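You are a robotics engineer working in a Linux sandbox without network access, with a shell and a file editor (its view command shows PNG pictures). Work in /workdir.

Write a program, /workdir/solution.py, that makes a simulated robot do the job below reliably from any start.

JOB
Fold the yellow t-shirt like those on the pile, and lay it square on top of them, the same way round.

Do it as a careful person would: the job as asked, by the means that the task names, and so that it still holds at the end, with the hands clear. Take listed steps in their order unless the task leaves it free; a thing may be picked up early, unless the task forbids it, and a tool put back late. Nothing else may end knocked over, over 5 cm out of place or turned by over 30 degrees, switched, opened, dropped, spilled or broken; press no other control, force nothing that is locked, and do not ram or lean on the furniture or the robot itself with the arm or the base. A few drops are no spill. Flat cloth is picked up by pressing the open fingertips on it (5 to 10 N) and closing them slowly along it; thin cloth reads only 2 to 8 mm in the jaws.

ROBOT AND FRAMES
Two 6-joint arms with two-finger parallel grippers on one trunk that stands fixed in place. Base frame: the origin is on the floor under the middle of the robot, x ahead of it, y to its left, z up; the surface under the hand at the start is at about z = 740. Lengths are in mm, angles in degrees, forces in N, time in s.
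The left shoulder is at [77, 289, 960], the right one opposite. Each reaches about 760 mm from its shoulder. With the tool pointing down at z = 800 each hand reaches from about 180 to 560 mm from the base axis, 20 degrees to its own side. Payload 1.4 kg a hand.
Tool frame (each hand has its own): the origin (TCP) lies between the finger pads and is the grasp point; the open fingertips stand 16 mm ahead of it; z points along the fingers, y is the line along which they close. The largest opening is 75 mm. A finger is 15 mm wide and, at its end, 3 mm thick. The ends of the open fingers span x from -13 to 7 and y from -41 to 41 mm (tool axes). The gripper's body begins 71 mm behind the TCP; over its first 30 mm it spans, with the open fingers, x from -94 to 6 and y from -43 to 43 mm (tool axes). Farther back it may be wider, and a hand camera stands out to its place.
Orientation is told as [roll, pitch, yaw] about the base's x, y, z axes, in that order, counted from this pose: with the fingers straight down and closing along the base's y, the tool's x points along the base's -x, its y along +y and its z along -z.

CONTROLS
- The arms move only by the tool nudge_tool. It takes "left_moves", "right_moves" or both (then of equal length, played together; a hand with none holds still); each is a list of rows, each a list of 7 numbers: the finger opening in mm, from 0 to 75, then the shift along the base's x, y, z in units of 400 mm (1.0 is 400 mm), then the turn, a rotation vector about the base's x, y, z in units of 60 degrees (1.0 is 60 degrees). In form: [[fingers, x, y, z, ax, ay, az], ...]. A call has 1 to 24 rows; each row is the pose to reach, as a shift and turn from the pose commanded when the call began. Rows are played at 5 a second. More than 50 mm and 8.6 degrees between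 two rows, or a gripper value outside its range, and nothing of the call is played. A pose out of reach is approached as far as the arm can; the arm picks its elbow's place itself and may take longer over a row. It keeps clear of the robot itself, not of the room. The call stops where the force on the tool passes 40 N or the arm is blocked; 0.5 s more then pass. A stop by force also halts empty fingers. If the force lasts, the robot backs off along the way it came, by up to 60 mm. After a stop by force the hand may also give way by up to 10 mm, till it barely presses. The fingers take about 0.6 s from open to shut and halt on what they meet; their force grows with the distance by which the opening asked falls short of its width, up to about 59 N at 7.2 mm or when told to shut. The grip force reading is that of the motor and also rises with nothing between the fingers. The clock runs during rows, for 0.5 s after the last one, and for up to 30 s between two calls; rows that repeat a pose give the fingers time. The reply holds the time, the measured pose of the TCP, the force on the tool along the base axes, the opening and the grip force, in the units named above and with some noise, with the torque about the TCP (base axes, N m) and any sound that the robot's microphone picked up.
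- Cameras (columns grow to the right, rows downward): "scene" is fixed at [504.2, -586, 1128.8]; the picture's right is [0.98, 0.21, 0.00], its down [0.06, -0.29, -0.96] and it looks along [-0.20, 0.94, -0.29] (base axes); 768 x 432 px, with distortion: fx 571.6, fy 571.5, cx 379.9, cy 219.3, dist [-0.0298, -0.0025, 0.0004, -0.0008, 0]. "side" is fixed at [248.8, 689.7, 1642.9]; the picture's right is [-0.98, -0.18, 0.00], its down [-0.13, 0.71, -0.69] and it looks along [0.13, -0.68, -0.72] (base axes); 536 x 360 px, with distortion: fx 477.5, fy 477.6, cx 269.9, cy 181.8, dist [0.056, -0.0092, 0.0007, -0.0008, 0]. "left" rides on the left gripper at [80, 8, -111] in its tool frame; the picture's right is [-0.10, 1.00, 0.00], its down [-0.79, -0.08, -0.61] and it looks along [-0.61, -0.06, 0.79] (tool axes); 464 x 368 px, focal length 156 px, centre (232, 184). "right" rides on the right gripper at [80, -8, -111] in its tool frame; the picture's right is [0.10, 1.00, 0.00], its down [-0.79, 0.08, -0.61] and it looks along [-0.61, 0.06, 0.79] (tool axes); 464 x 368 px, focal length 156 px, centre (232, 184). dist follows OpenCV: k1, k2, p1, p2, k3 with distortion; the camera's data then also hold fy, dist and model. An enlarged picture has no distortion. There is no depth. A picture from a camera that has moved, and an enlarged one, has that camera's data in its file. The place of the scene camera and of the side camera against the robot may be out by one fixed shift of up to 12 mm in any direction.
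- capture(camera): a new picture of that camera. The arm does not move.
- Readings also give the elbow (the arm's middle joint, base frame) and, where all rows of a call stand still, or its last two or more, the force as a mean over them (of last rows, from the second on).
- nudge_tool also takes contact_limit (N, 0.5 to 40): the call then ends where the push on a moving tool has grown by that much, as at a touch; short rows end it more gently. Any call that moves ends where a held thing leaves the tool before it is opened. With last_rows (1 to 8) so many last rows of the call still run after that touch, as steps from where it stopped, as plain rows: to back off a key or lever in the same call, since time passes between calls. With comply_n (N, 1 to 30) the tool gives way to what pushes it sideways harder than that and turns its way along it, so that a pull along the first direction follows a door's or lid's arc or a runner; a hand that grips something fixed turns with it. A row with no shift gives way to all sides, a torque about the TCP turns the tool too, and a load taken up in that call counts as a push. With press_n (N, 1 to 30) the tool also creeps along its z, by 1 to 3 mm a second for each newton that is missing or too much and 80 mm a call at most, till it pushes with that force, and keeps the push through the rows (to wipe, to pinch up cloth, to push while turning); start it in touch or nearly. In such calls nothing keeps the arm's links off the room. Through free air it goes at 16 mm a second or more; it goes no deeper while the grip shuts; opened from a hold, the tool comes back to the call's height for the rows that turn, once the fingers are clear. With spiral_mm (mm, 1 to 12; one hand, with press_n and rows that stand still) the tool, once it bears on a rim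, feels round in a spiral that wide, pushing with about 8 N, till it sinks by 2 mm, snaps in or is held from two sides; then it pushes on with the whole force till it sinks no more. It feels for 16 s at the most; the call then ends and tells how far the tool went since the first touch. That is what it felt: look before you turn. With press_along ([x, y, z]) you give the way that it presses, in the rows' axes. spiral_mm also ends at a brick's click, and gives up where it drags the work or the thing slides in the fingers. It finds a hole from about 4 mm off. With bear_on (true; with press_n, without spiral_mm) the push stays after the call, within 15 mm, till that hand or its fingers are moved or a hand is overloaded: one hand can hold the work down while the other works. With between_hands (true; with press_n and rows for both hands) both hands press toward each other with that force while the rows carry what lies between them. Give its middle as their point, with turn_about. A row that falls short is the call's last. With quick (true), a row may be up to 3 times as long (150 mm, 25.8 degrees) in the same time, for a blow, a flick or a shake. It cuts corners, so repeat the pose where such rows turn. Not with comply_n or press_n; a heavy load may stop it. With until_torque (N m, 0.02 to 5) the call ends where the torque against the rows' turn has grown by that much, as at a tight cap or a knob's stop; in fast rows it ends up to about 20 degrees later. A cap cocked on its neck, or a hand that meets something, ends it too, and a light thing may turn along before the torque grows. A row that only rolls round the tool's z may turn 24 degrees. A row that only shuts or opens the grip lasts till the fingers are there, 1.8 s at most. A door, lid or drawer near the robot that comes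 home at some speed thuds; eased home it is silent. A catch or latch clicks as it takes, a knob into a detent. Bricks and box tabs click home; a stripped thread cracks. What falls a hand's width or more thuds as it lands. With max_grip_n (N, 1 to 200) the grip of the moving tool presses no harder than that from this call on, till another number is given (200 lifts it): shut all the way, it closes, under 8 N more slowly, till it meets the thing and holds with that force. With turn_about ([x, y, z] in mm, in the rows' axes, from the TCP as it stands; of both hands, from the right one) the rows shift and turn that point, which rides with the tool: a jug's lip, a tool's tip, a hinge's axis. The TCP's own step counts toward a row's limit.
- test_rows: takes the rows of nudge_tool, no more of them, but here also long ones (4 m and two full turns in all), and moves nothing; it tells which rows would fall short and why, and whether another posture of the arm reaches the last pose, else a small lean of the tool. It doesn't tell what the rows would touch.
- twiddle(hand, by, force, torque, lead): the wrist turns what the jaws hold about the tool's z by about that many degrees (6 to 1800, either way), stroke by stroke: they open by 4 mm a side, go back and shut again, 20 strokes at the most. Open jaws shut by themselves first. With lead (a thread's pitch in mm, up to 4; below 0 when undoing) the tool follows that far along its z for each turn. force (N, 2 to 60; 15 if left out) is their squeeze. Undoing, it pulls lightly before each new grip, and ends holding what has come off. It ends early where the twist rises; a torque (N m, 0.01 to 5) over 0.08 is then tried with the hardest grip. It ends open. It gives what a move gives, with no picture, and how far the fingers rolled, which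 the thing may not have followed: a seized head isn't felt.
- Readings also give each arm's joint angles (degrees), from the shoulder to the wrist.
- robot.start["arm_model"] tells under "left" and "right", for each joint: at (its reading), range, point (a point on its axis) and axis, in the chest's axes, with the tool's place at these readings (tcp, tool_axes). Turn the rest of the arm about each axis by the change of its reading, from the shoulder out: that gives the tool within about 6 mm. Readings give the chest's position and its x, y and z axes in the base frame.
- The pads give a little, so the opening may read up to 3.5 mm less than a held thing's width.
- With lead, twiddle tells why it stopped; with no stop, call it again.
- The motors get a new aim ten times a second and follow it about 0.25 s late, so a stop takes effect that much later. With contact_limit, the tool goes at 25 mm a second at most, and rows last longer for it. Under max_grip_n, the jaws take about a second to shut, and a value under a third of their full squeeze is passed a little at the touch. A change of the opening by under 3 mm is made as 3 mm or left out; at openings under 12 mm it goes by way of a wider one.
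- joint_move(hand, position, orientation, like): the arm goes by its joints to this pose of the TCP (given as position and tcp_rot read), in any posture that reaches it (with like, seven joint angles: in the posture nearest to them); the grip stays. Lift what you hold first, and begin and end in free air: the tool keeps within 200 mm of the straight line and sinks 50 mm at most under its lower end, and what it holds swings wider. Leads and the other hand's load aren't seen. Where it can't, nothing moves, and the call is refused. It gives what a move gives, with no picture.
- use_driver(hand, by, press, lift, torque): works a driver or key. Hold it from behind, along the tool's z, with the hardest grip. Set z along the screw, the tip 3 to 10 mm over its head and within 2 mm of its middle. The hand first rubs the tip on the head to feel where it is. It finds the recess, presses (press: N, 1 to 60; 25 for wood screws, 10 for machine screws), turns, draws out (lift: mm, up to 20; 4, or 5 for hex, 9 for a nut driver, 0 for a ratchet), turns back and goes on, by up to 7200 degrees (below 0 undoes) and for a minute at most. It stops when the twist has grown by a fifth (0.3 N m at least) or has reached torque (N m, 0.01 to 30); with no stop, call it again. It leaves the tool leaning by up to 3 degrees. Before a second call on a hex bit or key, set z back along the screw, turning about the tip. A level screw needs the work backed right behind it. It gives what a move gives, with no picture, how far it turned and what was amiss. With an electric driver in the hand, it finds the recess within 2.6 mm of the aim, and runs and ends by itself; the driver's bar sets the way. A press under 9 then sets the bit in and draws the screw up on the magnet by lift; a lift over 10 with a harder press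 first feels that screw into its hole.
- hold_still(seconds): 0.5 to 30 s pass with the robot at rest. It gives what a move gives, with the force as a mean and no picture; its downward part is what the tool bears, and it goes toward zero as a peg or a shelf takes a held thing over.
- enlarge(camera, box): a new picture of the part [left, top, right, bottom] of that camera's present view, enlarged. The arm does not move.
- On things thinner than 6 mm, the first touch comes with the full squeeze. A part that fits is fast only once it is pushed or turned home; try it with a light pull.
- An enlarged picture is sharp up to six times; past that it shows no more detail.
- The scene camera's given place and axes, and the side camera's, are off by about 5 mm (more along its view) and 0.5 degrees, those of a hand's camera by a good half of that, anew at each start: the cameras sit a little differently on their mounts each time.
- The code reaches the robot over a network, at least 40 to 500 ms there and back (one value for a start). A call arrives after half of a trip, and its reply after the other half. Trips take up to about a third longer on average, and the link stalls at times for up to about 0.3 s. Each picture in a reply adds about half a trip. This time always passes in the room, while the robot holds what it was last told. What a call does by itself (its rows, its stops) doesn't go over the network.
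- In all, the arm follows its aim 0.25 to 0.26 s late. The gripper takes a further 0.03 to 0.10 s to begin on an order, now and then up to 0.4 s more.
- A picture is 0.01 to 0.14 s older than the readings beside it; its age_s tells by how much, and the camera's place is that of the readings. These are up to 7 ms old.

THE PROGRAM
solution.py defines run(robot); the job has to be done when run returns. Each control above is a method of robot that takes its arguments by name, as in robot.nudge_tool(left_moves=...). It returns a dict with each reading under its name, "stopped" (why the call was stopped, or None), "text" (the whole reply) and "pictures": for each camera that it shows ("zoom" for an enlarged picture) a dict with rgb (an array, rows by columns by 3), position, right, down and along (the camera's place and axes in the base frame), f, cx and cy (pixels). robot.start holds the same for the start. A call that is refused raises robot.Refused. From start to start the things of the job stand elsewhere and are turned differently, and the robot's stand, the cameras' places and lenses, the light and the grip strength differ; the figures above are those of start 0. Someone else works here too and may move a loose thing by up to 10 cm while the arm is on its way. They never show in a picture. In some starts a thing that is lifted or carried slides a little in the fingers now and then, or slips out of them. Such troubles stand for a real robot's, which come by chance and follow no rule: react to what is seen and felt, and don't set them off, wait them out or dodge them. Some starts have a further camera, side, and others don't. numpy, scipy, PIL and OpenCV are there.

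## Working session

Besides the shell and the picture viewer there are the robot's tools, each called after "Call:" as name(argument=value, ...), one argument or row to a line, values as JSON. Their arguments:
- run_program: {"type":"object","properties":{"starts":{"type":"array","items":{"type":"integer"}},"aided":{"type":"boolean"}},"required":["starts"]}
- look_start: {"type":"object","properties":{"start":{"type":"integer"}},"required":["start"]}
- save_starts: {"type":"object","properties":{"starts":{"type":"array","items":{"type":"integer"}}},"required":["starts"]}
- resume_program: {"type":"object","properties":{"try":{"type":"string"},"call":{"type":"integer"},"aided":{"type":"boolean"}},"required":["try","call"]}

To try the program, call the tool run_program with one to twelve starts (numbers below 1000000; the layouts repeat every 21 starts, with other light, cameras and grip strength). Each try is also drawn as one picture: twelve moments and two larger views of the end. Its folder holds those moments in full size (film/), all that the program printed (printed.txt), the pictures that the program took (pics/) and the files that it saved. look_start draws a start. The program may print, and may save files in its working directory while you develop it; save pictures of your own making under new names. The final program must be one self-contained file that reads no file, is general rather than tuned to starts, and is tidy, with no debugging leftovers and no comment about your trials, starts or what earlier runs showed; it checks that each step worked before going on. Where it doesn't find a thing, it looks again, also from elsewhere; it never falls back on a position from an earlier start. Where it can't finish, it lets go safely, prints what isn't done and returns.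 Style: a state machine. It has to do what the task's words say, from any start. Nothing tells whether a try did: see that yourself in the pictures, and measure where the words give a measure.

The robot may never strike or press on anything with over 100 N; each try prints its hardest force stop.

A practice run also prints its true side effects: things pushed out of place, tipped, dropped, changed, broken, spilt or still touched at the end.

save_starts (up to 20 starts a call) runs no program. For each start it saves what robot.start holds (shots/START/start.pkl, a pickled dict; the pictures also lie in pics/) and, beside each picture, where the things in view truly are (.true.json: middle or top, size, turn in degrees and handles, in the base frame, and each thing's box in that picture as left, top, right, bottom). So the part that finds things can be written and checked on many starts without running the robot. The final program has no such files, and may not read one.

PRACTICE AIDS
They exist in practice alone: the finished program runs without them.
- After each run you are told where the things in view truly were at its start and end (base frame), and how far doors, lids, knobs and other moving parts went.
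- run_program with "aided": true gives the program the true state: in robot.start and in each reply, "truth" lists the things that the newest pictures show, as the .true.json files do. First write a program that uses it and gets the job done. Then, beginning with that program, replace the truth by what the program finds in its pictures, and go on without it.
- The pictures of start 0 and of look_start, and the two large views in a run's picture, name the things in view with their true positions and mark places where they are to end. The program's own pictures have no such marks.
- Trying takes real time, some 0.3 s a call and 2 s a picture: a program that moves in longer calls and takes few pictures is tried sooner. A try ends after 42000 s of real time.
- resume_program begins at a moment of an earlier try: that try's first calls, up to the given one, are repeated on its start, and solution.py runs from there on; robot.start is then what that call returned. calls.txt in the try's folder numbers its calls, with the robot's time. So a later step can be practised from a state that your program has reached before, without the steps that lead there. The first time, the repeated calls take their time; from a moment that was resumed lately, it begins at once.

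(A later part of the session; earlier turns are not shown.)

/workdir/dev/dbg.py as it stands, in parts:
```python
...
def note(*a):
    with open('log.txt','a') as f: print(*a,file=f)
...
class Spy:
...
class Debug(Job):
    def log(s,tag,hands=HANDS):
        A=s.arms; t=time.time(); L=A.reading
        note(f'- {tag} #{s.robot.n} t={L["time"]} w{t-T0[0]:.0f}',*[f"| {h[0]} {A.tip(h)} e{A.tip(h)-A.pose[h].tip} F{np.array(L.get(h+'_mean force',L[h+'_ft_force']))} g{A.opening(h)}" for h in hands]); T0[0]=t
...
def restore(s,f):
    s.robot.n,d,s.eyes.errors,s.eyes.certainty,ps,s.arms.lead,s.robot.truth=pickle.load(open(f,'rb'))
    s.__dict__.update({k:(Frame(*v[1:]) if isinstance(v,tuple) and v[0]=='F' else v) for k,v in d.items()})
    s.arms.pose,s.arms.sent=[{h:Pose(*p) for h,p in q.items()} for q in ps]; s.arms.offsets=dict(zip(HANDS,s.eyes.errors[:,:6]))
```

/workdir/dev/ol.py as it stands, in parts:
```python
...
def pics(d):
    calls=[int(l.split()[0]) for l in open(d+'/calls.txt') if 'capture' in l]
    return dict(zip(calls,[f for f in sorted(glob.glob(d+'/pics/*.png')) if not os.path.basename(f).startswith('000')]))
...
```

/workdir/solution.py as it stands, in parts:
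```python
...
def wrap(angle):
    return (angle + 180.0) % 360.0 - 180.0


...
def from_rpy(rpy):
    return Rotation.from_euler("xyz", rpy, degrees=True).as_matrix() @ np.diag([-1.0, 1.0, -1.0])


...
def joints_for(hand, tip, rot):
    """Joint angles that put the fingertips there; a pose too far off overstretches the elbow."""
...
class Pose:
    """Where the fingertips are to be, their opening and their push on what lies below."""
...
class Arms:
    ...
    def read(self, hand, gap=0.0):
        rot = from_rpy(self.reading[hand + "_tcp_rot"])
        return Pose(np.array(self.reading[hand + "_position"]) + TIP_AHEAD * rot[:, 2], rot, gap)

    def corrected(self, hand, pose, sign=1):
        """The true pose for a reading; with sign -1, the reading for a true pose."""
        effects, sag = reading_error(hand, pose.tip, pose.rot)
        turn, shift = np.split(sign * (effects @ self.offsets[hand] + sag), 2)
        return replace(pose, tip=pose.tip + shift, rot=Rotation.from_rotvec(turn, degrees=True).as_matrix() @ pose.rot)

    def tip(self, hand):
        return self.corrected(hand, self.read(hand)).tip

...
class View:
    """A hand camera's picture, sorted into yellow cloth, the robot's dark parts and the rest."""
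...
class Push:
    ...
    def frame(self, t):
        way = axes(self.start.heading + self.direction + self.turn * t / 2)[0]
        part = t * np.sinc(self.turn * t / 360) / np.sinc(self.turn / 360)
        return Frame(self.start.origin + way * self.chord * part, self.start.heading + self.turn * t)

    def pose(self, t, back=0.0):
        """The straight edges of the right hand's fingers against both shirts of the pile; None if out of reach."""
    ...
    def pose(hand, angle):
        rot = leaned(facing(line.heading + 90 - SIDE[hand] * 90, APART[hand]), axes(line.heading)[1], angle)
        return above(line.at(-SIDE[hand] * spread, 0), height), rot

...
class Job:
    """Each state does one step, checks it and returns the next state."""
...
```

View /workdir/dev/t.png

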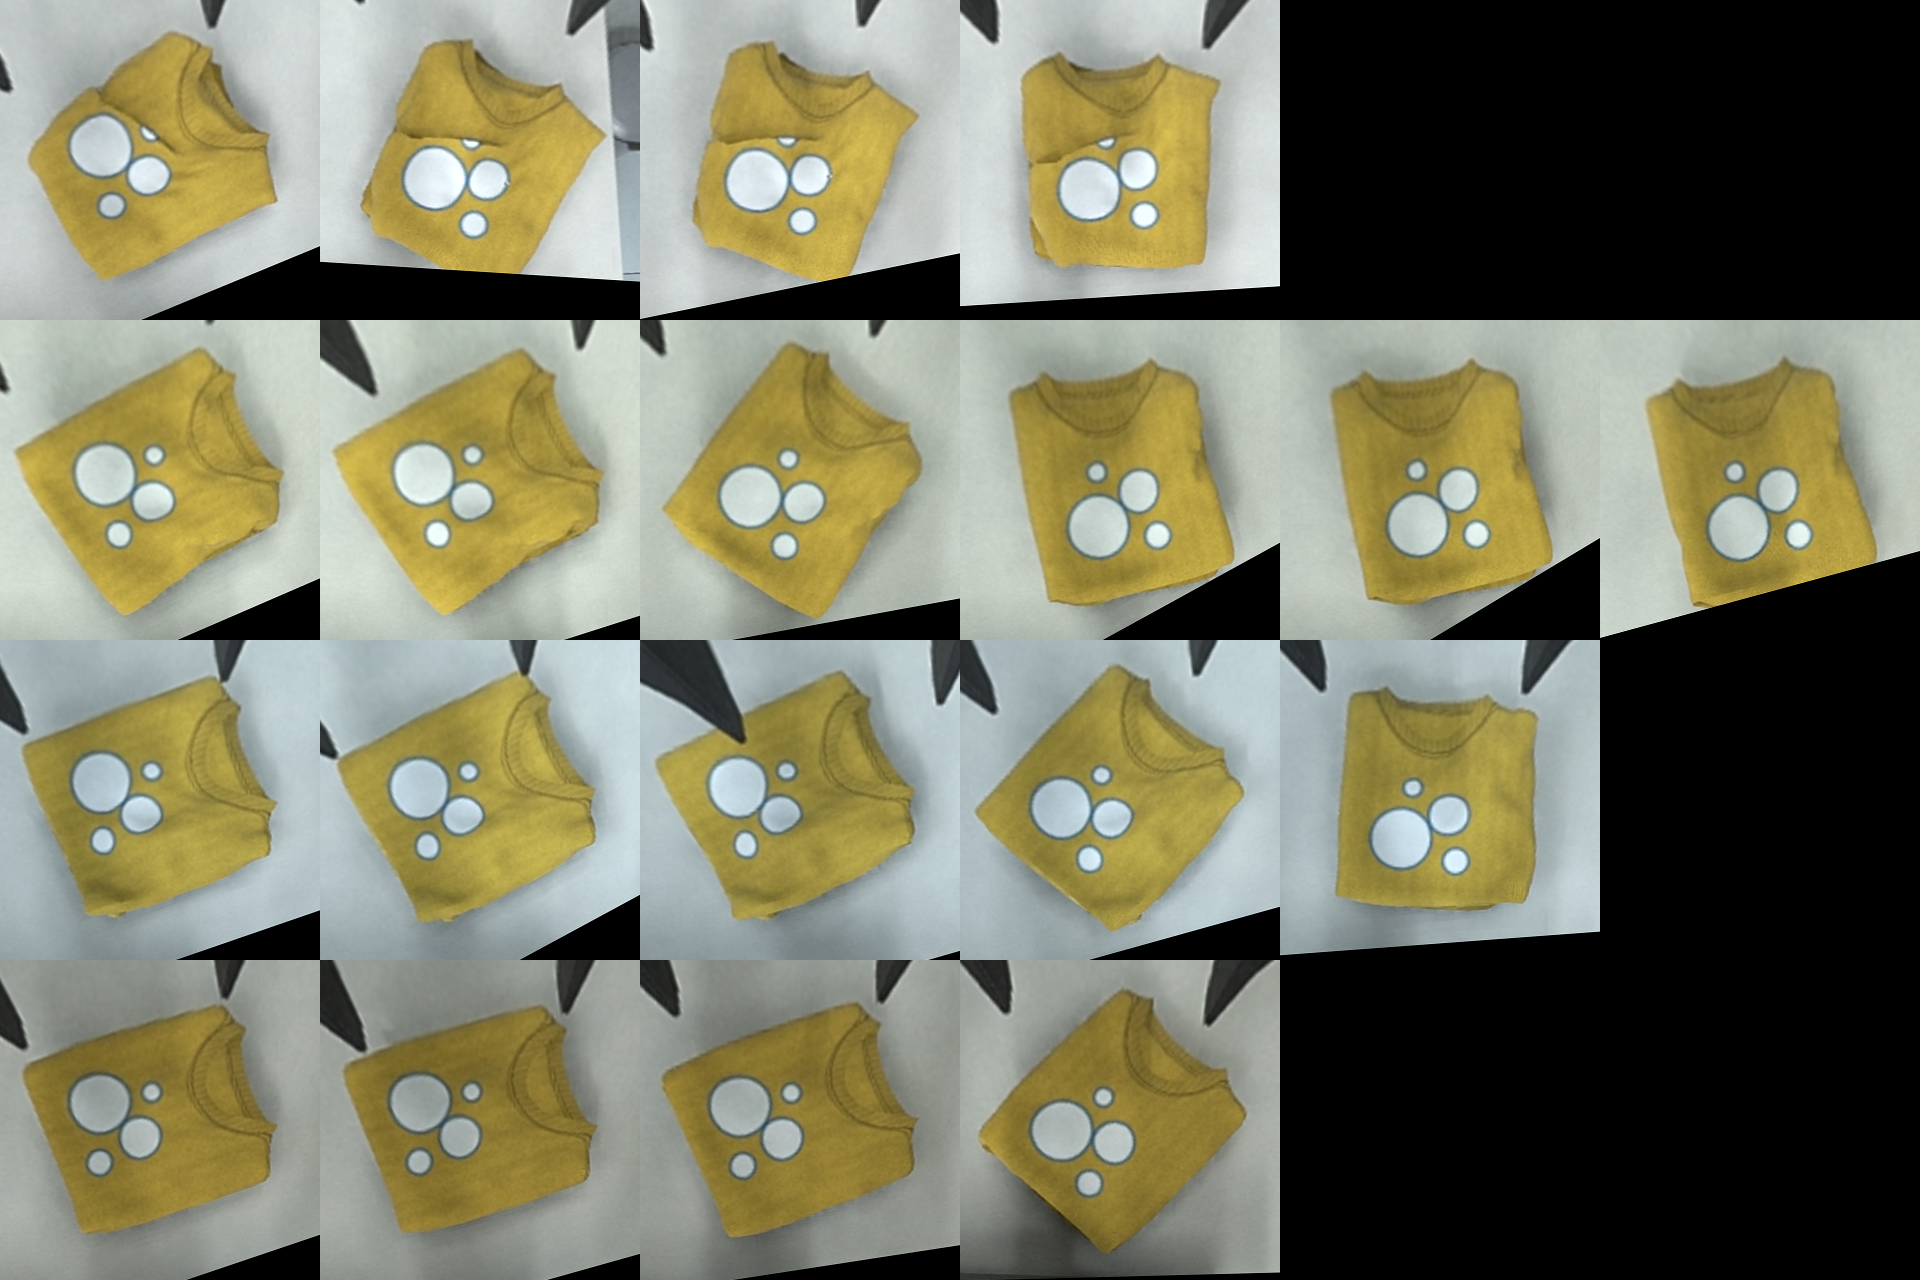

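```bash
cd /workdir; cat > dev/rp2.py <<'E'
"""replay: list the pushes of a run with their outcome"""
import sys,glob,json,re,pickle,types,os,cv2,numpy as np
np.set_printoptions(suppress=True,linewidth=200)
run=sys.argv[1]; only=sys.argv[2:]
st=pickle.load(open('/workdir/shots/0/start.pkl','rb'))
for d in sorted(glob.glob(f'/workdir/runs/{run}_start*'),key=lambda s:int(s.split('start')[-1])):
    n=int(d.split('start')[-1])
    if only and str(n) not in only: continue
    m=types.ModuleType('m'); sys.modules['m']=m; exec(open(d+'/solution.py').read(),m.__dict__)
    def cam(p): return np.array(p['position']),np.column_stack([p['right'],p['down'],p['along']])
    MOUNT={}
    for h in m.HANDS:
        R=m.from_rpy(st[h+'_tcp_rot']); c,A=cam(st['pictures'][h]); MOUNT[h]=R.T@(c-np.array(st[h+'_position'])),R.T@A
    def load(f):
        p=json.load(open(f[:-3]+'json')); p['rgb']=cv2.imread(f)[:,:,::-1]; return p
    Q={h:sorted(glob.glob(f'{d}/pics/*_{h}.png')) for h in m.HANDS}
    class R:
        Refused=KeyError; start=st
    last=[None]
    def wrapf(f):
        def g(*a,**k):
            r=f(*a,**k)
            if r: last[0]=r
            return r
        return g
    m.push_home=wrapf(m.push_home); m.push_round=wrapf(m.push_round)
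    S={}
    class J(m.Job):
        def view(s,h,reply=None):
            p=load(Q[h].pop(0)); c,A=cam(p); u,_,v=np.linalg.svd(A@MOUNT[h][1].T); Rt=u@v
            V=m.View(h,p,m.Pose(c-Rt@MOUNT[h][0]+16*Rt[:,2],Rt,0)); V.rgb=p['rgb']; s.last=V; return V
        def look(s,*hs): return [s.view(h) for h in hs]
        def find_pile(s):
            v=m.Job.find_pile(s)
            if last[0]:
                push,path=last[0]; last[0]=None; e=push.frame(1)
                rd=s.arms.corrected('right',path[1],-1)
                print('   push dir %3.0f chord %3.0f turn %3.0f'%(push.direction,push.chord,push.turn),'tip',path[1].tip.round(),'read z %.0f'%rd.tip[2],'q',m.joints_for('right',path[1].tip,path[1].rot).round(),'lean %.0f'%np.degrees(np.arccos(-path[1].rot[2,2])),'| moved %.0f of %.0f, turned %.0f'%(np.linalg.norm(s.pile.origin-push.start.origin),push.chord,m.wrap(s.pile.heading-push.start.heading)),flush=True)
            return v
        def fold_onto_pile(s):
            print(n,'halved',s.halved.origin.round(),round(s.halved.heading),'pile',s.pile.origin.round(),round(s.pile.heading),'off L',s.eyes.errors[0,:6].round(1),'R',s.eyes.errors[1,:6].round(1))
            pickle.dump(dict(halved=(s.halved.origin,s.halved.heading),pile=(s.pile.origin,s.pile.heading),home=s.home and (s.home.origin,s.home.heading),errors=s.eyes.errors,certainty=s.eyes.certainty),open(d+'/fold.pkl','wb'))
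            return m.Job.fold_onto_pile(s)
        travel=press=let_go=carry=lambda *a,**k:None
        pinch=lambda *a:True; spread=lambda s:72.; near_down=lambda s,g:{h:np.zeros(3) for h in g}
    j=J(R); j.arms.move=lambda *a,**k:None
    try: j.run()
    except IndexError: print('OUT OF PICTURES')
E
export OMP_NUM_THREADS=1 OPENBLAS_NUM_THREADS=1; nproc; python3 dev/rp2.py 045 > /tmp/a.txt & python3 dev/rp2.py 036 > /tmp/b.txt; wait; cat /tmp/a.txt /tmp/b.txt
```

```text
1
52504 halved [483. 164.] -50 pile [ 433. -192.] -64 off L [-0.   0.1  0.1  3.5  1.1 -0.6] R [ 0.1 -0.2 -0.1 -0.8 -1.1 -1.1]
   push dir 180 chord  80 turn  24 tip [ 514. -302.  747.] read z 749 q [ -4.  55.  74.  50.  -4. -62.] lean 4 | moved 70 of 80, turned 17
   push dir 270 chord 159 turn  79 tip [460. -48. 747.] read z 750 q [33. 64. 57. 56.  1.  8.] lean 4 | moved 163 of 159, turned 76
52505 halved [488. 161.] -48 pile [ 441. -201.] -64 off L [-0.1 -0.2 -0.1 -1.   0.8  0.9] R [ 0.2 -0.   0.1  3.6 -0.8  3. ]
   push dir   0 chord 140 turn   8 tip [377. -94. 747.] read z 749 q [ 38.  39. 104.  36.   4.  79.] lean 4 | moved 137 of 140, turned 7
   push dir 315 chord  90 turn  32 tip [ 510. -203.  747.] read z 752 q [16. 56. 71. 51.  4. 62.] lean 4 | moved 100 of 90, turned 22
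   push dir  90 chord 100 turn  16 tip [ 441. -513.  747.] read z 752 q [-33.  48.  86.  46.  -4. -92.] lean 4 | moved 96 of 100, turned 19
   push dir 315 chord  48 turn  -3 tip [ 454. -237.  747.] read z 750 q [ 13.  41. 101.  40.   4. 106.] lean 4 | moved 33 of 48, turned 5
52506 halved [494. 160.] -52 pile [ 435. -198.] -62 off L [-0.   0.1 -0.   0.8 -1.   2.3] R [ 0.1 -0.1 -0.1 -2.8 -0.3  1.8]
   push dir 270 chord 160 turn  72 tip [ 501. -112.  747.] read z 750 q [24. 66. 52. 58.  0.  6.] lean 4 | moved 162 of 160, turned 74
   push dir 180 chord  48 turn  -1 tip [ 485. -315.  747.] read z 748 q [-1. 52. 80. 45.  1. 14.] lean 4 | moved 57 of 48, turned 6
52507 halved [491. 161.] -51 pile [ 441. -199.] -63 off L [-0.1  0.1 -0.  -1.5 -0.3  0.8] R [-0.1  0.  -0.  -1.8  1.3  0.1]
   push dir 315 chord 118 turn  35 tip [461. -77. 747.] read z 750 q [32. 58. 67. 51.  3. 40.] lean 4 | moved 125 of 118, turned 30
52508 halved [506. 169.] -46 pile [ 437. -203.] -63 off L [-0.2  0.  -0.1  0.8 -0.5 -4.8] R [-0.2 -0.1 -0.  -3.3  0.4 -1.9]
   push dir 315 chord 170 turn  48 tip [448. -87. 747.] read z 748 q [31. 54. 75. 48.  2. 38.] lean 4 | moved 187 of 170, turned 33
   push dir  90 chord 130 turn   8 tip [ 343. -477.  747.] read z 743 q [-37.  31. 118.  31.  -4. -85.] lean 4 | moved 116 of 130, turned 10
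   push dir 270 chord  43 turn  21 tip [ 456. -179.  747.] read z 747 q [20. 48. 87. 42.  3. 47.] lean 4 | moved 49 of 43, turned 18
52509 halved [489. 163.] -52 pile [ 433. -197.] -66 off L [-0.2 -0.1 -0.   2.3  1.2  0.4] R [-0.3  0.1  0.1 -1.1  1.2  0.8]
   push dir 180 chord  70 turn   8 tip [ 481. -323.  747.] read z 747 q [ -7.  48.  86.  43.  -3. -60.] lean 4 | moved 69 of 70, turned 6
   push dir 315 chord 155 turn  55 tip [415. -35. 747.] read z 750 q [39. 55. 74. 48.  2. 35.] lean 4 | moved 6 of 155, turned -0
   push dir 315 chord 156 turn  56 tip [417. -41. 747.] read z 750 q [38. 54. 75. 48.  2. 35.] lean 4 | moved 79 of 156, turned 23
   push dir 270 chord  87 turn  38 tip [ 484. -116.  747.] read z 750 q [25. 60. 64. 53.  2. 27.] lean 4 | moved 92 of 87, turned 36
52511 halved [493. 167.] -49 pile [ 428. -198.] -62 off L [0.1 0.2 0.1 1.  0.  0. ] R [-0.2  0.1  0.   2.5  0.2 -2.4]
   push dir 315 chord  90 turn  32 tip [444. -80. 747.] read z 751 q [33. 54. 75. 48.  3. 41.] lean 4 | moved 4 of 90, turned -1
   push dir 315 chord  90 turn  32 tip [444. -84. 747.] read z 751 q [32. 54. 76. 47.  3. 41.] lean 4 | moved 92 of 90, turned 27
   push dir  90 chord 140 turn  40 tip [ 376. -392.  747.] read z 748 q [ -21.   29.  121.   30.   -4. -104.] lean 4 | moved 146 of 140, turned 45
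   push dir 315 chord 130 turn  -8 tip [332. -92. 747.] read z 748 q [ 42.  32. 117.  32.   4. 102.] lean 4 | moved 6 of 130, turned -1
   push dir 315 chord 145 turn -10 tip [332. -97. 747.] read z 748 q [ 42.  31. 118.  31.   4. 102.] lean 4 | moved 132 of 145, turned 2
52512 halved [491. 166.] -50 pile [ 436. -198.] -63 off L [-0.   0.  -0.1 -1.8  0.8 -0.1] R [-0.3 -0.1  0.1 -0.3  2.  -0.1]
   push dir   0 chord  30 turn   8 tip [ 351. -104.  747.] read z 747 q [ 39.  34. 112.  33.   4.  80.] lean 4 | moved 35 of 30, turned 6
   push dir 315 chord  78 turn  27 tip [ 454. -111.  747.] read z 750 q [29. 52. 79. 46.  3. 51.] lean 4 | moved 85 of 78, turned 21
52513 halved [483. 163.] -51 pile [ 439. -208.] -67 off L [-0.3 -0.2 -0.1  0.1  1.  -4.4] R [-0.2  0.2  0.2 -0.   1.5 -2. ]
   push dir 315 chord  70 turn  -8 tip [470. -93. 747.] read z 751 q [29. 58. 67. 52.  2. 38.] lean 4 | moved 75 of 70, turned -9
   push dir 315 chord 176 turn  47 tip [ 454. -167.  747.] read z 749 q [21. 49. 85. 43.  2. 37.] lean 4 | moved 179 of 176, turned 42
52519 halved [486. 160.] -52 pile [ 443. -200.] -65 off L [-0.1 -0.  -0.1  0.9 -2.8 -1.3] R [-0.1  0.2 -0.  -1.9 -0.2 -1.8]
   push dir 315 chord 210 turn  48 tip [471. -82. 747.] read z 750 q [30. 60. 64. 53.  2. 38.] lean 4 | moved 206 of 210, turned 46
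   push dir  90 chord  70 turn  32 tip [ 436. -510.  747.] read z 748 q [-33.  49.  86.  45.  -4. -77.] lean 4 | moved 77 of 70, turned 38
   push dir 270 chord 151 turn  -8 tip [ 411. -227.  747.] read z 745 q [ 17.  35. 111.  34.   4.  91.] lean 4 | moved 143 of 151, turned -9
63011 halved [490. 164.] -51 pile [ 433. -193.] -65 off L [-0.   0.  -0.   1.   0.3 -0.5] R [-0.2 -0.1  0.   2.2  0.1 -3. ]
   push dir 315 chord  90 turn  32 tip [457. -81. 747.] read z 751 q [31. 57. 70. 50.  2. 38.] lean 4 | moved 102 of 90, turned 33
   push dir  90 chord 140 turn  16 tip [ 375. -389.  747.] read z 747 q [ -21.   29.  122.   30.   -4. -101.] lean 4 | moved 133 of 140, turned 19
   push dir 315 chord 104 turn  12 tip [399. -81. 747.] read z 749 q [37. 43. 96. 40.  4. 84.] lean 4 | moved 89 of 104, turned 13
63016 halved [488. 162.] -51 pile [ 432. -198.] -68 off L [-0.1  0.  -0.   2.2 -1.2 -1.5] R [-0.1  0.   0.  -0.6  1.1  1.7]
   push dir 315 chord  50 turn  16 tip [456. -87. 747.] read z 750 q [31. 56. 71. 49.  2. 34.] lean 4 | moved 3 of 50, turned -1
   push dir 315 chord  70 turn   8 tip [457. -90. 747.] read z 750 q [30. 56. 71. 49.  2. 34.] lean 4 | moved 80 of 70, turned 4
   push dir 270 chord  59 turn  30 tip [ 458. -200.  747.] read z 748 q [15. 49. 85. 42.  1.  8.] lean 4 | moved 73 of 59, turned 24
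8400 halved [487. 161.] -50 pile [ 437. -191.] -62 off L [ 0.   0.1 -0.1 -0.1 -1.6  2.9] R [-0.2  0.1 -0.  -2.4  3.8  0.2]
   push dir 315 chord 140 turn  48 tip [466. -87. 747.] read z 750 q [30. 58. 68. 51.  3. 41.] lean 4 | moved 118 of 140, turned 59
   push dir 270 chord  81 turn  26 tip [ 431. -216.  747.] read z 748 q [ 17.  40. 102.  37.   4.  68.] lean 4 | moved 77 of 81, turned 23
8410 halved [486. 168.] -50 pile [ 435. -196.] -62 off L [-0.  -0.2 -0.  -0.3 -2.5 -1.9] R [ 0.   0.  -0.  -0.   0.7  2.3]
   push dir 315 chord 180 turn  48 tip [464. -81. 747.] read z 750 q [31. 58. 67. 51.  2. 37.] lean 4 | moved 173 of 180, turned 48
   push dir 270 chord  72 turn  27 tip [ 436. -261.  747.] read z 747 q [ 10.  40. 101.  36.   4.  61.] lean 4 | moved 65 of 72, turned 23
8411 halved [492. 166.] -51 pile [ 434. -195.] -63 off L [0.  0.1 0.  0.9 0.2 0. ] R [-0.1 -0.2 -0.1  2.5  0.4 -2.8]
Not done: return pile (found no way to push the pile back)
8414 halved [485. 165.] -50 pile [ 431. -197.] -62 off L [-0.  -0.  -0.1 -0.9 -1.2  0.6] R [-0.   0.1  0.   1.6  0.9 -0.3]
   push dir 315 chord 150 turn  48 tip [455. -87. 747.] read z 751 q [31. 56. 72. 49.  3. 40.] lean 4 | moved 149 of 150, turned 48
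   push dir 270 chord  44 turn  21 tip [ 435. -244.  747.] read z 749 q [ 13.  40. 101.  36.   4.  62.] lean 4 | moved 45 of 44, turned 17
8415 halved [486. 160.] -51 pile [ 436. -201.] -64 off L [-0.2 -0.2 -0.1 -3.2  0.6  0.8] R [-0.1  0.1  0.  -1.2  0.3  0.1]
   push dir 315 chord 200 turn  32 tip [463. -88. 747.] read z 750 q [30. 57. 69. 51.  3. 39.] lean 4 | moved 200 of 200, turned 33
   push dir  90 chord 110 turn  48 tip [ 390. -506.  747.] read z 746 q [-37.  40. 101.  38.  -4. -86.] lean 4 | moved 112 of 110, turned 51
   push dir 270 chord 193 turn  -5 tip [ 403. -194.  747.] read z 746 q [ 22.  35. 110.  34.   4.  85.] lean 4 | moved 184 of 193, turned -5
8416 halved [487. 153.] -51 pile [ 436. -200.] -65 off L [-0.1  0.1  0.   2.1 -1.3 -1.5] R [-0.   0.  -0.  -0.6  1.3  1.1]
   push dir 315 chord  80 turn   0 tip [457. -77. 747.] read z 750 q [32. 57. 69. 51.  2. 37.] lean 4 | moved 82 of 80, turned -5
   push dir 315 chord  70 turn  24 tip [ 428. -152.  747.] read z 748 q [25. 45. 93. 39.  3. 39.] lean 4 | moved 77 of 70, turned 16
   push dir 180 chord  25 turn  12 tip [ 452. -411.  747.] read z 748 q [-18.  47.  88.  41.  -2. -36.] lean 4 | moved 35 of 25, turned 10
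8417 halved [496. 169.] -48 pile [ 445. -199.] -65 off L [ 0.   0.   0.   2.  -1.   1.6] R [-0.1  0.  -0.  -1.2  0.3 -0. ]
   push dir 315 chord 140 turn  48 tip [468. -80. 747.] read z 750 q [31. 60. 65. 53.  3. 39.] lean 4 | moved 142 of 140, turned 44
   push dir 315 chord  40 turn  -5 tip [ 378. -235.  747.] read z 745 q [ 17.  29. 122.  30.   4.  97.] lean 4 | moved 34 of 40, turned -5
8418 halved [491. 159.] -51 pile [ 439. -202.] -65 off L [-0.1 -0.  -0.   0.9 -0.4  1.3] R [0.  0.  0.1 1.  0.3 1.5]
   push dir 315 chord 120 turn  40 tip [463. -82. 747.] read z 751 q [31. 58. 68. 51.  3. 39.] lean 4 | moved 127 of 120, turned 34
   push dir 270 chord 122 turn  36 tip [ 451. -222.  747.] read z 749 q [14. 45. 92. 40.  3. 44.] lean 4 | moved 121 of 122, turned 35
8420 halved [482. 164.] -53 pile [ 438. -201.] -65 off L [-0.  -0.1  0.  -3.1 -2.1 -0. ] R [ 0.2 -0.  -0.1  0.5 -1.6  1.4]
   push dir 315 chord 160 turn  48 tip [458. -80. 747.] read z 749 q [31. 57. 69. 50.  3. 39.] lean 4 | moved 177 of 160, turned 37
   push dir 315 chord  40 turn   8 tip [ 367. -264.  747.] read z 745 q [ 12.  27. 126.  28.   4.  95.] lean 4 | moved 50 of 40, turned 2
   push dir  90 chord  41 turn  18 tip [ 411. -528.  747.] read z 749 q [-37.  46.  90.  43.  -4. -78.] lean 4 | moved 32 of 41, turned 20
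31501 halved [490. 165.] -52 pile [ 432. -205.] -63 off L [-0.3 -0.1  0.   2.4  1.6 -3.2] R [-0.   0.   0.1 -0.7  0.5  4.2]
   push dir 315 chord 140 turn  48 tip [ 460. -100.  747.] read z 750 q [29. 55. 73. 49.  3. 39.] lean 4 | moved 140 of 140, turned 48
   push dir  90 chord  70 turn  32 tip [ 425. -463.  747.] read z 747 q [-28.  43.  97.  40.  -4. -80.] lean 4 | moved 65 of 70, turned 31
   push dir 270 chord 163 turn   5 tip [ 405. -192.  747.] read z 746 q [ 22.  36. 109.  34.   4.  80.] lean 4 | moved 161 of 163, turned 4
31502 halved [489. 159.] -50 pile [ 428. -195.] -62 off L [-0.2 -0.1 -0.2 -0.1 -0.  -0.4] R [-0.1  0.1  0.2  1.3 -0.2 -0.4]
   push dir 270 chord 185 turn  79 tip [ 500. -113.  747.] read z 752 q [23. 65. 53. 58.  0.  2.] lean 4 | moved 194 of 185, turned 78
31503 halved [483. 170.] -49 pile [ 436. -191.] -63 off L [-0.2 -0.3 -0.3 -0.6  1.6 -2.5] R [-0.4  0.1  0.3  1.5  2.6 -2.8]
   push dir 180 chord  20 turn   8 tip [ 512. -279.  747.] read z 749 q [ -1.  55.  74.  49.  -4. -62.] lean 4 | moved 27 of 20, turned 5
   push dir 270 chord 160 turn  80 tip [483. -78. 747.] read z 752 q [28. 65. 53. 57.  0.  4.] lean 4 | moved 156 of 160, turned 83
```

```bash
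cd /workdir; diff dev/v36/plan.py dev/plan.py; diff dev/v36/job.py dev/job.py; diff dev/v36/core.py dev/core.py; cat dev/e21.py; cat dev/dbg.py; cat dev/e18.py; cat dev/mk.sh; ls runs/045_start52511/film; mkdir -p dev/v45; cp dev/{core,see,plan,job}.py solution.py dev/v45/
```

```text
118c118
<                      min(home.origin[1] - 175, pile.at(*PILE_CORNERS.T)[:, 1].min())])
---
>                      min(-470, home.origin[1] - 175, pile.at(*PILE_CORNERS.T)[:, 1].min())])
138,148c138,148
<     """A push after which two more take the pile home, or else any that brings it nearer, and its path."""
<     def remaining(frame):
<         return how_far(np.linalg.norm(home.origin - frame.origin), wrap(home.heading - frame.heading))
< 
<     pushes = [Push(pile, side, chord, turn) for side in PUSH_SIDES for chord in (50, 90, 140, 200)
<               for turn in range(-64, 65, 16) if chord >= shortest(side, turn)]
<     for push in sorted(pushes, key=lambda option: remaining(option.frame(1)))[:60]:
<         path = push.path(bounds_for(pile, home), 8)
<         if path and push_home(push.frame(1), home, 1.8):
<             return push, path
<     return push_home(pile, home, remaining(pile) - 1)
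---
>     """A push after which two more take the pile home, or else the one that brings it nearest, and its path."""
>     def remaining(push):
>         end = push.frame(1)
>         return how_far(np.linalg.norm(home.origin - end.origin), wrap(home.heading - end.heading))
> 
>     pushes = [Push(pile, side, chord, turn) for side in PUSH_SIDES for chord in (45, 70, 90, 140, 200)
>               for turn in range(-64, 65, 8) if chord >= shortest(side, turn)]
>     paths = ((push, push.path(bounds_for(pile, home), 8)) for push in sorted(pushes, key=remaining))
>     options = list(islice(((push, path) for push, path in paths if path), 30))
>     leading_home = ((push, path) for push, path in options if push_home(push.frame(1), home, 1.8))
>     return next(chain(leading_home, options), None)
167c167,168
< PATS = (-10, 5), (15, -25), (55, -52), (-68, -50), (-72, 52), (-5, 55), (62, 52), (20, -10)
---
> CREASES = (-5, -25), (30, -48), (-38, -42)  # (ahead, left) on the pile, like the places that are patted
> PATS = (-10, 5), (15, -25), (55, -52), (-15, -62), (-68, -50), (-72, 52), (-5, 55), (62, 52), (20, -10)
230,233c231,242
< def patting(pile):
<     """Open fingertips that come straight down on the folded shirt, from its middle outward."""
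<     return [replace(level("right", above(pile.at(*spot), PILE_TOP + height), pile.heading + 90, 45.0, 8), push=push)
<             for spot in PATS for height, push in ((65, 0), (25, 0), (8, 0), (7, 4), (7, 4), (7, 4), (25, 0), (65, 0))]
---
> def touching(pile, spot, yaw, gaps):
>     """Fingertips that come straight down on the folded shirt, go through these openings there and rise again."""
>     stations = [(height, push, gaps[0]) for height, push in ((65, 0), (25, 0), (8, 0), (7, 4), (7, 4))]
>     stations += [(7, 3.5, gap) for gap in gaps[1:]] + [(25, 0, gaps[-1]), (65, 0, gaps[-1])]
>     return [replace(level("right", above(pile.at(*spot), PILE_TOP + height), pile.heading + yaw, gap, 8), push=push)
>             for height, push, gap in stations]
> 
> 
> def smoothing(pile):
>     """Opens the fingers astride the creases that the grips leave, then pats the shirt from its middle outward."""
>     stretches = [pose for spot in CREASES for pose in touching(pile, spot, 140, (52, 59, 65, 72, 72, 72))]
>     return stretches + [pose for spot in PATS for pose in touching(pile, spot, 90, (45, 45))]
234,235c234,235
<         """Pats the creases out of the folded shirt."""
<         path = patting(self.pile)
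---
>         """Stretches and pats the creases out of the folded shirt."""
>         path = smoothing(self.pile)
10c10
< from itertools import islice, permutations, takewhile
---
> from itertools import chain, islice, permutations, takewhile
CASES={129.0:8416,184.6:8410,183.5:8400,174.5:31503}
OLD=(-10, 5)
class Try(Debug):
    def locate(s,*a): return Job.locate(s,*a)
    def shape(s,n):
        pile=s.P; s.pile=pile; v=s.find_pile(); s.plan_view(v[0],pile,f'p{n}'); t=s.cloth(); T=s.slabs(pile)[-1]
        note('V',n,'cor',np.c_[T.local(np.array(t['corners'])),np.array(t['corners'])[:,2]-782].ravel(),'neck',T.local(t['neck']),t['centre'][2],t['top_z'],t['lies_open'],'slab',rel(T,pile))
        s.pile=pile
    def do(s,spots):
        path=[]
        for a,l,d,g0,g1 in spots:
            st=[(65,0,g0),(25,0,g0),(8,0,g0),(7,4,g0),(7,4,g0)]+([(7,4,g1)] if g0==g1 else [(7,3,g) for g in np.linspace(g0,g1,4)[1:]]+[(7,3,g1)]*2)+[(25,0,g1),(65,0,g1)]
            path+=[replace(level('right',above(s.P.at(a,l),PILE_TOP+h),s.P.heading+90+d,float(g),8),push=p) for h,p,g in st]
        s.travel({'left':s.PARKED['left'],'right':path[0]}); s.arms.move({'right':path},step=25,hold=1)
def run(robot):
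    n=CASES[min(CASES,key=lambda t:abs(t-robot.start['time']))]; note(n,robot.start['time'])
    J=Try(Spy(robot)); o,h,J.eyes.errors,J.eyes.certainty=pickle.load(open(f'/workdir/runs/036_start{n}/pre.pkl','rb'))
    J.P=J.pile=Frame(o,h); J.laid=True; J.halved=HALVING_PLACE; A=J.arms; A.offsets=dict(zip(HANDS,J.eyes.errors[:,:6]))
    A.play=lambda rows:A.sent.update(rows[-1]); A.pose=over_pile(J.P,72,FOLD_OVER)[-1]; A.sent=dict(A.pose); J.let_go(HANDS,24)
    J.travel({'left':J.PARKED['left'],'right':replace(level('right',above(J.P.at(*OLD),PILE_TOP+65),h+90,45.,8))})
    calls=[]; A.play=lambda rows:calls.append(rows[-1])
    A.move({'right':[replace(level('right',above(J.P.at(*spot),PILE_TOP+z),h+90,45.,8),push=p) for spot in ((-10,5),(15,-25),(55,-52),(-68,-50)) for z,p in ((65,0),(25,0),(8,0),(7,4),(7,4),(7,4),(25,0),(65,0))]},step=25)
    del A.play; A.adopt('right',45.); A.sent.update(calls[0]); note('sent-read',A.sent['right'].tip-A.read('right').tip)
    try:
        J.shape(0)
        for i,S in enumerate(STEPS): J.do(S); J.shape(i+1)
    except Exception as e: note('FAILED',repr(e),[f'{f.name}:{f.lineno}' for f in traceback.extract_tb(e.__traceback__)])
import time,pickle,traceback
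np.set_printoptions(precision=0,suppress=True,linewidth=170)
T0=[time.time()]
def note(*a):
    with open('log.txt','a') as f: print(*a,file=f)
PILES=np.array([(457,-405),(476,-457),(332,-359),(376,-317),(360,-301),(550,-377),(316,-347),(428,-309),(451,-327),(427,-303),(432,-445),(538,-248),(451,-305),(383,-449),(449,-394),(482,-487),(342,-310),(463,-368),(407,-446),(473,-472),(442,-390)])
def layout(robot):
    ts=sorted([t for t in robot.start.get('truth',[]) if t['name'].startswith('folded')],key=lambda t:t['centre'][2])
    return int(np.argmin(np.linalg.norm(PILES-ts[0]['centre'][:2],axis=1))) if ts else 0
def fs(F): return 'None' if F is None else '(%.0f %.0f %.0f)'%(*F.origin,F.heading)
def rel(F,T): return '(%.0f %.0f %.0f)'%(*T.local(F.origin),wrap(F.heading-T.heading))
class Spy:
    def __init__(s,robot): s.r=robot; s.start=robot.start; s.Refused=robot.Refused; s.truth=robot.start.get('truth',[]); s.n=0; s.pics=0
    def __getattr__(s,k):
        def call(**kw):
            r=getattr(s.r,k)(**kw); s.n+=1
            if k=='capture' and 'truth' in r: s.truth=r['truth']
            if k=='nudge_tool' and (r['stopped'] or 'out of reach' in r['text']): note('STOP',s.n,[l[:400] for l in r['text'].split('\n') if not l.startswith(('left_','right_','chest','time','truth'))],*[(h,r[h+'_position'],r[h+'_ft_force'],r[h+'_joint angles']) for h in HANDS if h+'_moves' in kw],len(list(kw.values())[0]))
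            return r
        return call
class Debug(Job):
    def log(s,tag,hands=HANDS):
        A=s.arms; t=time.time(); L=A.reading
        note(f'- {tag} #{s.robot.n} t={L["time"]} w{t-T0[0]:.0f}',*[f"| {h[0]} {A.tip(h)} e{A.tip(h)-A.pose[h].tip} F{np.array(L.get(h+'_mean force',L[h+'_ft_force']))} g{A.opening(h)}" for h in hands]); T0[0]=t
    def slabs(s,F):
        ts=sorted([t for t in s.robot.truth if t['name'].startswith('folded')],key=lambda t:t['centre'][2])
        return [Frame(np.array(t['centre'][:2]),F.heading+wrap(2*((t['yaw']+180)%180-90-F.heading))/2) for t in ts]
    def cloth(s):
        ts=[t for t in s.robot.truth if t['name']=='yellow t-shirt']; return ts[-1] if ts else None
    def locate(s,pattern,views,guess=None,covered=None):
        fit,search=s.eyes.fit,s.eyes.search; got=[]
        s.eyes.fit=lambda *a:(got.append(fit(*a)),got[-1])[1]; s.eyes.search=lambda *a:(got.append(search(*a)),got[-1])[1]
        F=Job.locate(s,pattern,views,guess,covered); s.eyes.fit,s.eyes.search=fit,search
        out=[f'see {pattern.name} #{s.robot.n}',fs(F),' '.join('%.2f'%g[1] for g in got)]
        if F and guess: out+=['moved',rel(F,guess)]
        t=s.cloth()
        if F and pattern in (PILE,STACK): out+=['true',*[rel(T,F) for T in s.slabs(F)]]
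        if F and t and pattern in (FLAT,HALVED): out+=['corners',F.local(np.array(t['own_corners'])).ravel(),'neck',F.local(t['neck']),'top',t['top_z']]
        if pattern is FLAT: out+=[np.array2string(s.eyes.errors[:,3:6].ravel(),precision=1)]
        note(*out); return F
    def press(s,goals,push): Job.press(s,goals,push); s.log('pressed',goals)
    def let_go(s,hands,gap): s.log('opening',hands); Job.let_go(s,hands,gap)
    def pinch(s,goals,least): r=Job.pinch(s,goals,least); s.log('pinched',goals); return r
    def recover(s,state,trouble):
        note('TROUBLE',state.__name__,repr(trouble)[:160],[f'{f.name}:{f.lineno}' for f in traceback.extract_tb(trouble.__traceback__)]); return Job.recover(s,state,trouble)
    def go(s):
        try: s.run()
        except Exception as e: note('FAILED',repr(e),[f'{f.name}:{f.lineno}' for f in traceback.extract_tb(e.__traceback__)])
    def plan_view(s,view,F,name,z=60):
        cells=grid(np.arange(175,-175,-1.),np.arange(175,-175,-1.)); pos,turn=s.eyes.camera(view)
        loc=(np.dstack([F.at(cells[...,0],cells[...,1]),np.full(cells.shape[:2],TABLE+z)])-pos)@turn
        o=cv2.remap(view.rgb,(view.centre+view.focal*loc[...,:2]/loc[...,2:]).astype(np.float32),None,cv2.INTER_CUBIC)[:,:,::-1]
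        o=np.clip(o*1.2,0,255).astype(np.uint8).copy()
        for T in s.slabs(F)[-1:] or [F]: cv2.polylines(o,[(175-F.local(T.at(*PILE_CORNERS.T)))[:,::-1].round().astype(np.int32)],True,(255,120,0),1)
        cv2.imwrite(name+'.png',o)
    def view(s,hand,reply):
        v=Job.view(s,hand,reply); v.rgb=np.asarray(reply['pictures'][hand]['rgb'],np.uint8); return v
def _named(n):
    def f(s): note('==',n); return getattr(Job,n)(s)
    f.__name__=n; return f
for _n in ('survey','grip_shirt','halve','check_halved','draw_pile','grip_halved','fold_onto_pile','smooth','inspect','return_pile','park'): setattr(Debug,_n,_named(_n))
def _logged(f):
    def g(*a,**k):
        t=time.time(); r=f(*a,**k); p=r and r[0]
        if p and a[2:3]!=(1.8,): note('push',f.__name__,f'{p.direction:.0f}/{p.chord:.0f}/{p.turn:.0f}','%.1fs'%(time.time()-t))
        return r
    return g
push_home,push_round=_logged(push_home),_logged(push_round)
def keep(s,name):
    d={k:v for k,v in s.__dict__.items() if k not in ('robot','arms','eyes')}
    pickle.dump((s.robot.n,{k:(('F',v.origin,v.heading) if isinstance(v,Frame) else v) for k,v in d.items() if k!='trail'},s.eyes.errors,s.eyes.certainty,[{h:tuple(p.__dict__.values()) for h,p in q.items()} for q in (s.arms.pose,s.arms.sent)],s.arms.lead,s.robot.truth),open(name+'.pkl','wb')); note('KEEP',name,s.robot.n)
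def restore(s,f):
    s.robot.n,d,s.eyes.errors,s.eyes.certainty,ps,s.arms.lead,s.robot.truth=pickle.load(open(f,'rb'))
    s.__dict__.update({k:(Frame(*v[1:]) if isinstance(v,tuple) and v[0]=='F' else v) for k,v in d.items()})
    s.arms.pose,s.arms.sent=[{h:Pose(*p) for h,p in q.items()} for q in ps]; s.arms.offsets=dict(zip(HANDS,s.eyes.errors[:,:6]))
class Try(Debug):
    def grip_halved(s):
        keep(s,"halved"); return Debug.grip_halved(s)
    def carry(s,stations,step):
        Debug.carry(s,stations,step)
        if len(stations)==3 and not s.attempts['hang'] and s.halved: s.attempts['hang']=1; s.stage('a')
    def stage(s,name):
        s.robot.capture(camera='scene'); t=s.cloth(); T=s.slabs(s.pile)[-1:] or [s.pile]; T=T[0]
        P=lambda p:np.r_[T.local(np.array(p)),p[2]-782]; oc=t['own_corners']
        note('ST',name,'L',P(s.arms.tip('left')),'R',P(s.arms.tip('right')),'hemL',P(oc[0]),'slvL',P(oc[3]),'neck',P(t['neck']),'c',P(t['centre']),'hemR',P(oc[1]),'slvR',P(oc[2]))
    def measure(s,tag,name,v,pile,seen):
        t=s.cloth(); T=s.slabs(pile)[-1]; R,a=s.eyes.fit(v,PRINT,seen); s.plan_view(v[0],pile,name)
        note(tag,'pile err',rel(pile,T),'stack',rel(seen,T),'print',rel(R,T),'%.2f'%a,'over %.0f'%s.eyes.overhang(v[0],pile),'own',T.local(np.array(t['own_corners'])).ravel(),'cor',T.local(np.array(t['corners'])).ravel(),'neck',T.local(t['neck']),'c',T.local(t['centre']),t['centre'][2],'top',t['top_z'],'open',t['lies_open'])
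    def smooth(s):
        p=s.pile; v=Debug.find_pile(s); s.measure('RAW','raw',v,p,s.pile); s.pile=p; keep(s,'raw'); return Debug.smooth(s)
    smooth.__name__='smooth'
    def find_pile(s):
        before=s.pile; v=Debug.find_pile(s); s.last=v
        if s.laid and not s.attempts['seen']: s.attempts['seen']=1; s.measure('ON','fold',v,before,s.pile); l=s.__dict__.pop('last'); keep(s,'laid'); s.last=l
        if not s.laid: del s.last
        return v
    def park(s):
        if s.laid:
            s.measure('OFF','end',s.last,s.pile,s.pile); note('END',*[rel(T,s.home) for T in s.slabs(s.pile)])
        return Debug.park(s)
def run(robot):
    note(layout(robot)); J=Try(Spy(robot)); J.go(); J.log('end')
#!/bin/sh
cat "$@" > /workdir/solution.py; python3 -m py_compile /workdir/solution.py; date
00_0s.png
01_26s.png
02_44s.png
03_66s.png
04_88s.png
05_104s.png
06_129s.png
07_149s.png
08_179s.png
09_217s.png
10_243s.png
11_270s.png
```

```bash
cd /workdir; cat > dev/mkstate.py <<'E'
"""mkstate.py RUN START: replays a run offline and dumps the program's state before each capture (st_<call before>.pkl)"""
import sys,glob,json,pickle,types,os,cv2,numpy as np
st=pickle.load(open('/workdir/shots/0/start.pkl','rb'))
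for n in sys.argv[2:]:
    d=f'/workdir/runs/{sys.argv[1]}_start{n}'
    m=types.ModuleType('m'); sys.modules['m']=m; exec(open(d+'/solution.py').read(),m.__dict__)
    def cam(p): return np.array(p['position']),np.column_stack([p['right'],p['down'],p['along']])
    MOUNT={}
    for h in m.HANDS:
        R=m.from_rpy(st[h+'_tcp_rot']); c,A=cam(st['pictures'][h]); MOUNT[h]=R.T@(c-np.array(st[h+'_position'])),R.T@A
    def load(f):
        p=json.load(open(f[:-3]+'json')); p['rgb']=cv2.imread(f)[:,:,::-1]; return p
    Q={h:sorted(glob.glob(f'{d}/pics/*_{h}.png')) for h in m.HANDS}
    CAPS=[int(l.split()[0]) for l in open(d+'/calls.txt') if 'capture' in l]; TIMES={int(l.split()[0]):float(l.split()[1]) for l in open(d+'/calls.txt') if l[0].isdigit()}
    class R:
        Refused=KeyError; start=st
    def keep(s,call,tag):
        dd={k:v for k,v in s.__dict__.items() if k not in ('robot','arms','eyes','trail')}
        pickle.dump((call,{k:(('F',v.origin,v.heading) if isinstance(v,m.Frame) else v) for k,v in dd.items()},s.eyes.errors,s.eyes.certainty,[{h:tuple(p.__dict__.values()) for h,p in q.items()} for q in (s.arms.pose,s.arms.sent)],s.arms.lead,[]),open(f'{d}/st_{call}.pkl','wb')); print(n,call,TIMES[call],tag,flush=True)
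    class J(m.Job):
        def view(s,h,reply=None):
            p=load(Q[h].pop(0)); c,A=cam(p); u,_,v=np.linalg.svd(A@MOUNT[h][1].T); Rt=u@v
            return m.View(h,p,m.Pose(c-Rt@MOUNT[h][0]+16*Rt[:,2],Rt,0))
        def look(s,*hs):
            f=sys._getframe(); names=[]
            while f: names.append(f.f_code.co_name); f=f.f_back
            keep(s,CAPS[0]-1,names[names.index('run')-1]+' '+str(hs)); del CAPS[:len(hs)]
            return [s.view(h) for h in hs]
        def smooth(s):
            keep(s,CAPS[0]-2-NS,'smooth (check the call)'); return m.Job.smooth(s)
    NS=9
    j=J(R); A=j.arms; A.play=lambda rows:A.sent.update(rows[-1]); A.tip=lambda h:A.pose[h].tip; A.opening=lambda h:6.
    try: j.run()
    except IndexError: print('OUT OF PICTURES')
E
export OMP_NUM_THREADS=1 OPENBLAS_NUM_THREADS=1; python3 dev/mkstate.py 045 52511 52508 63016 52509; sed -n 44,76p runs/045_start52508/calls.txt
```

```text
52511 1 2.6 survey ('left', 'right')
52511 4 11.2 grip_shirt ('left', 'right')
52511 16 43.9 check_halved ('left',)
52511 18 47.3 draw_pile ('right',)
52511 20 50.2 draw_pile ('right',)
52511 26 60.5 draw_pile ('right',)
52511 28 65.5 draw_pile ('right',)
52511 34 78.5 draw_pile ('right',)
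52511 36 81.8 grip_halved ('left',)
52511 38 88.2 grip_halved ('left', 'right')
52511 53 131.4 smooth (check the call)
52511 63 179.5 inspect ('right',)
52511 65 182.5 return_pile ('right',)
52511 72 198.4 return_pile ('right',)
52511 78 216.8 return_pile ('right',)
52511 84 235.8 return_pile ('right',)
52511 90 249.9 return_pile ('right',)
52511 96 266.9 return_pile ('right',)
52508 1 2.6 survey ('left', 'right')
52508 4 11.2 grip_shirt ('left', 'right')
52508 22 51.5 check_halved ('left',)
52508 24 54.7 draw_pile ('right',)
52508 26 57.8 draw_pile ('right',)
52508 32 68.3 draw_pile ('right',)
52508 34 73.5 draw_pile ('right',)
52508 40 84.8 draw_pile ('right',)
52508 42 88.1 grip_halved ('left',)
52508 44 94.3 grip_halved ('left', 'right')
52508 65 154.8 smooth (check the call)
52508 75 203.2 inspect ('right',)
52508 77 206.2 return_pile ('right',)
52508 83 223.6 return_pile ('right',)
52508 89 240.5 return_pile ('right',)
52508 95 256.2 return_pile ('right',)
63016 1 2.8 survey ('left', 'right')
63016 4 13.0 grip_shirt ('left', 'right')
63016 16 48.7 check_halved ('left',)
63016 18 52.7 draw_pile ('right',)
63016 20 56.5 draw_pile ('right',)
63016 26 69.1 draw_pile ('right',)
63016 28 74.9 draw_pile ('right',)
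63016 34 88.5 draw_pile ('right',)
63016 36 92.5 grip_halved ('left',)
63016 38 99.7 grip_halved ('left', 'right')
63016 53 153.4 smooth (check the call)
63016 63 206.1 inspect ('right',)
63016 65 210.0 return_pile ('right',)
63016 72 226.5 return_pile ('right',)
63016 78 243.2 return_pile ('right',)
63016 84 258.9 return_pile ('right',)
52509 1 2.6 survey ('left', 'right')
52509 4 11.5 grip_shirt ('left', 'right')
52509 16 43.6 check_halved ('left',)
52509 18 46.8 draw_pile ('right',)
52509 20 49.8 draw_pile ('right',)
52509 26 60.5 draw_pile ('right',)
52509 28 65.7 draw_pile ('right',)
52509 34 77.6 draw_pile ('right',)
52509 36 82.8 draw_pile ('right',)
52509 42 94.3 draw_pile ('right',)
52509 44 97.5 grip_halved ('left',)
52509 46 103.8 grip_halved ('left', 'right')
52509 61 151.9 smooth (check the call)
52509 71 200.6 inspect ('right',)
52509 73 203.7 return_pile ('right',)
52509 79 218.5 return_pile ('right',)
52509 86 232.3 return_pile ('right',)
52509 92 249.4 return_pile ('right',)
52509 98 264.0 return_pile ('right',)
44 94.3 s nudge_tool
45 94.4 s capture
46 94.6 s capture
47 96.8 s nudge_tool
48 98.5 s nudge_tool
49 104.1 s nudge_tool
50 105.2 s nudge_tool
51 106.2 s nudge_tool
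52 107.6 s nudge_tool
53 109.0 s nudge_tool
54 110.7 s nudge_tool
55 116.3 s nudge_tool
56 117.5 s nudge_tool
57 122.5 s nudge_tool
58 126.2 s nudge_tool
59 131.0 s nudge_tool
60 134.7 s nudge_tool
61 138.8 s nudge_tool
62 143.3 s nudge_tool
63 147.7 s nudge_tool
64 153.3 s nudge_tool
65 154.8 s nudge_tool
66 159.8 s nudge_tool
67 166.7 s nudge_tool
68 172.1 s nudge_tool
69 178.0 s nudge_tool
70 183.4 s nudge_tool
71 188.8 s nudge_tool
72 194.3 s nudge_tool
73 199.7 s nudge_tool
74 200.7 s nudge_tool
75 203.2 s nudge_tool
76 203.2 s capture
```

```bash
cd /workdir; cat > dev/e22.py <<'E'
import glob
class Try(Debug):
    def recover(s,state,trouble):
        note('TEXT',s.arms.reading['text'][:1500]); s.log('stopped',['right']); s.robot.capture(camera='right'); s.robot.capture(camera='scene'); s.robot.capture(camera='side')
        return None
    def near_down(s,goals):
        r=Job.near_down(s,goals); s.log('near',goals); note('miss',r); return r
    def return_pile(s):
        if s.attempts['push the pile back']>=s.most: s.find_pile(); return None
        return Debug.return_pile(s)
def resumed(robot,cls=None):
    t=robot.start['time']; best=[]
    for f in glob.glob('/workdir/runs/045_start*/st_*.pkl'):
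        d,c=f[:-4].split('/st_'); T={l.split()[0]:float(l.split()[1]) for l in open(d+'/calls.txt') if l[0].isdigit()}
        p=pickle.load(open(f,'rb'))[4][1]['right']; best.append((abs(T[c]-t)+np.linalg.norm(p[0]-16*p[1][:,2]-robot.start['right_position'])/100,f))
    note(min(best)); J=(cls or Try)(Spy(robot)); restore(J,min(best)[1]); return J
def go(J,state):
    try:
        while state:
            try: state=state()
            except (Halted,Unfinished,J.robot.Refused) as trouble: state=J.recover(state,trouble)
    except Exception as e: note('FAILED',repr(e),[f'{f.name}:{f.lineno}' for f in traceback.extract_tb(e.__traceback__)])
def run(robot):
    J=resumed(robot); J.most=J.attempts['push the pile back']+1; J.log('start',['right']); go(J,J.return_pile)
E
dev/mk.sh dev/core.py dev/see.py dev/plan.py dev/job.py dev/dbg.py dev/e18.py dev/e22.py
```

```text
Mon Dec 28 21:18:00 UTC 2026
```

Call:
resume_program(
  try="045_start52511",
  call=65,
  aided=true,
)

```text
start 52511: the program ran to its end; ended at 201 s after 7 calls; force stops 0; side effects: tee pile was pushed out of place; picture: runs/046_start52511/film.png
truly, at the start (base frame, mm): yellow t-shirt middle [507.0, 160.0, 742.0], its own corners (two of the hem, then the upper outer ends) [[230.0, 227.0, 742.0], [355.0, -81.0, 742.0], [708.0, -30.0, 742.0], [518.0, 437.0, 742.0]], the middle of its top edge [695.0, 237.0, 742.0], 100% lying open; folded yellow t-shirt middle [539.0, -257.0, 771.0], turned -78.0 degrees; folded yellow t-shirt middle [538.0, -248.0, 750.0], turned -81.0 degrees
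truly, at the end (base frame, mm): yellow t-shirt middle [400.0, -285.0, 792.0], its own corners (two of the hem, then the upper outer ends) [[451.0, -338.0, 783.0], [451.0, -370.0, 783.0], [450.0, -274.0, 791.0], [383.0, -337.0, 783.0]], the middle of its top edge [494.0, -356.0, 783.0], 29% lying open; folded yellow t-shirt middle [407.0, -296.0, 771.0], turned -126.0 degrees; folded yellow t-shirt middle [405.0, -289.0, 750.0], turned -129.0 degrees
```

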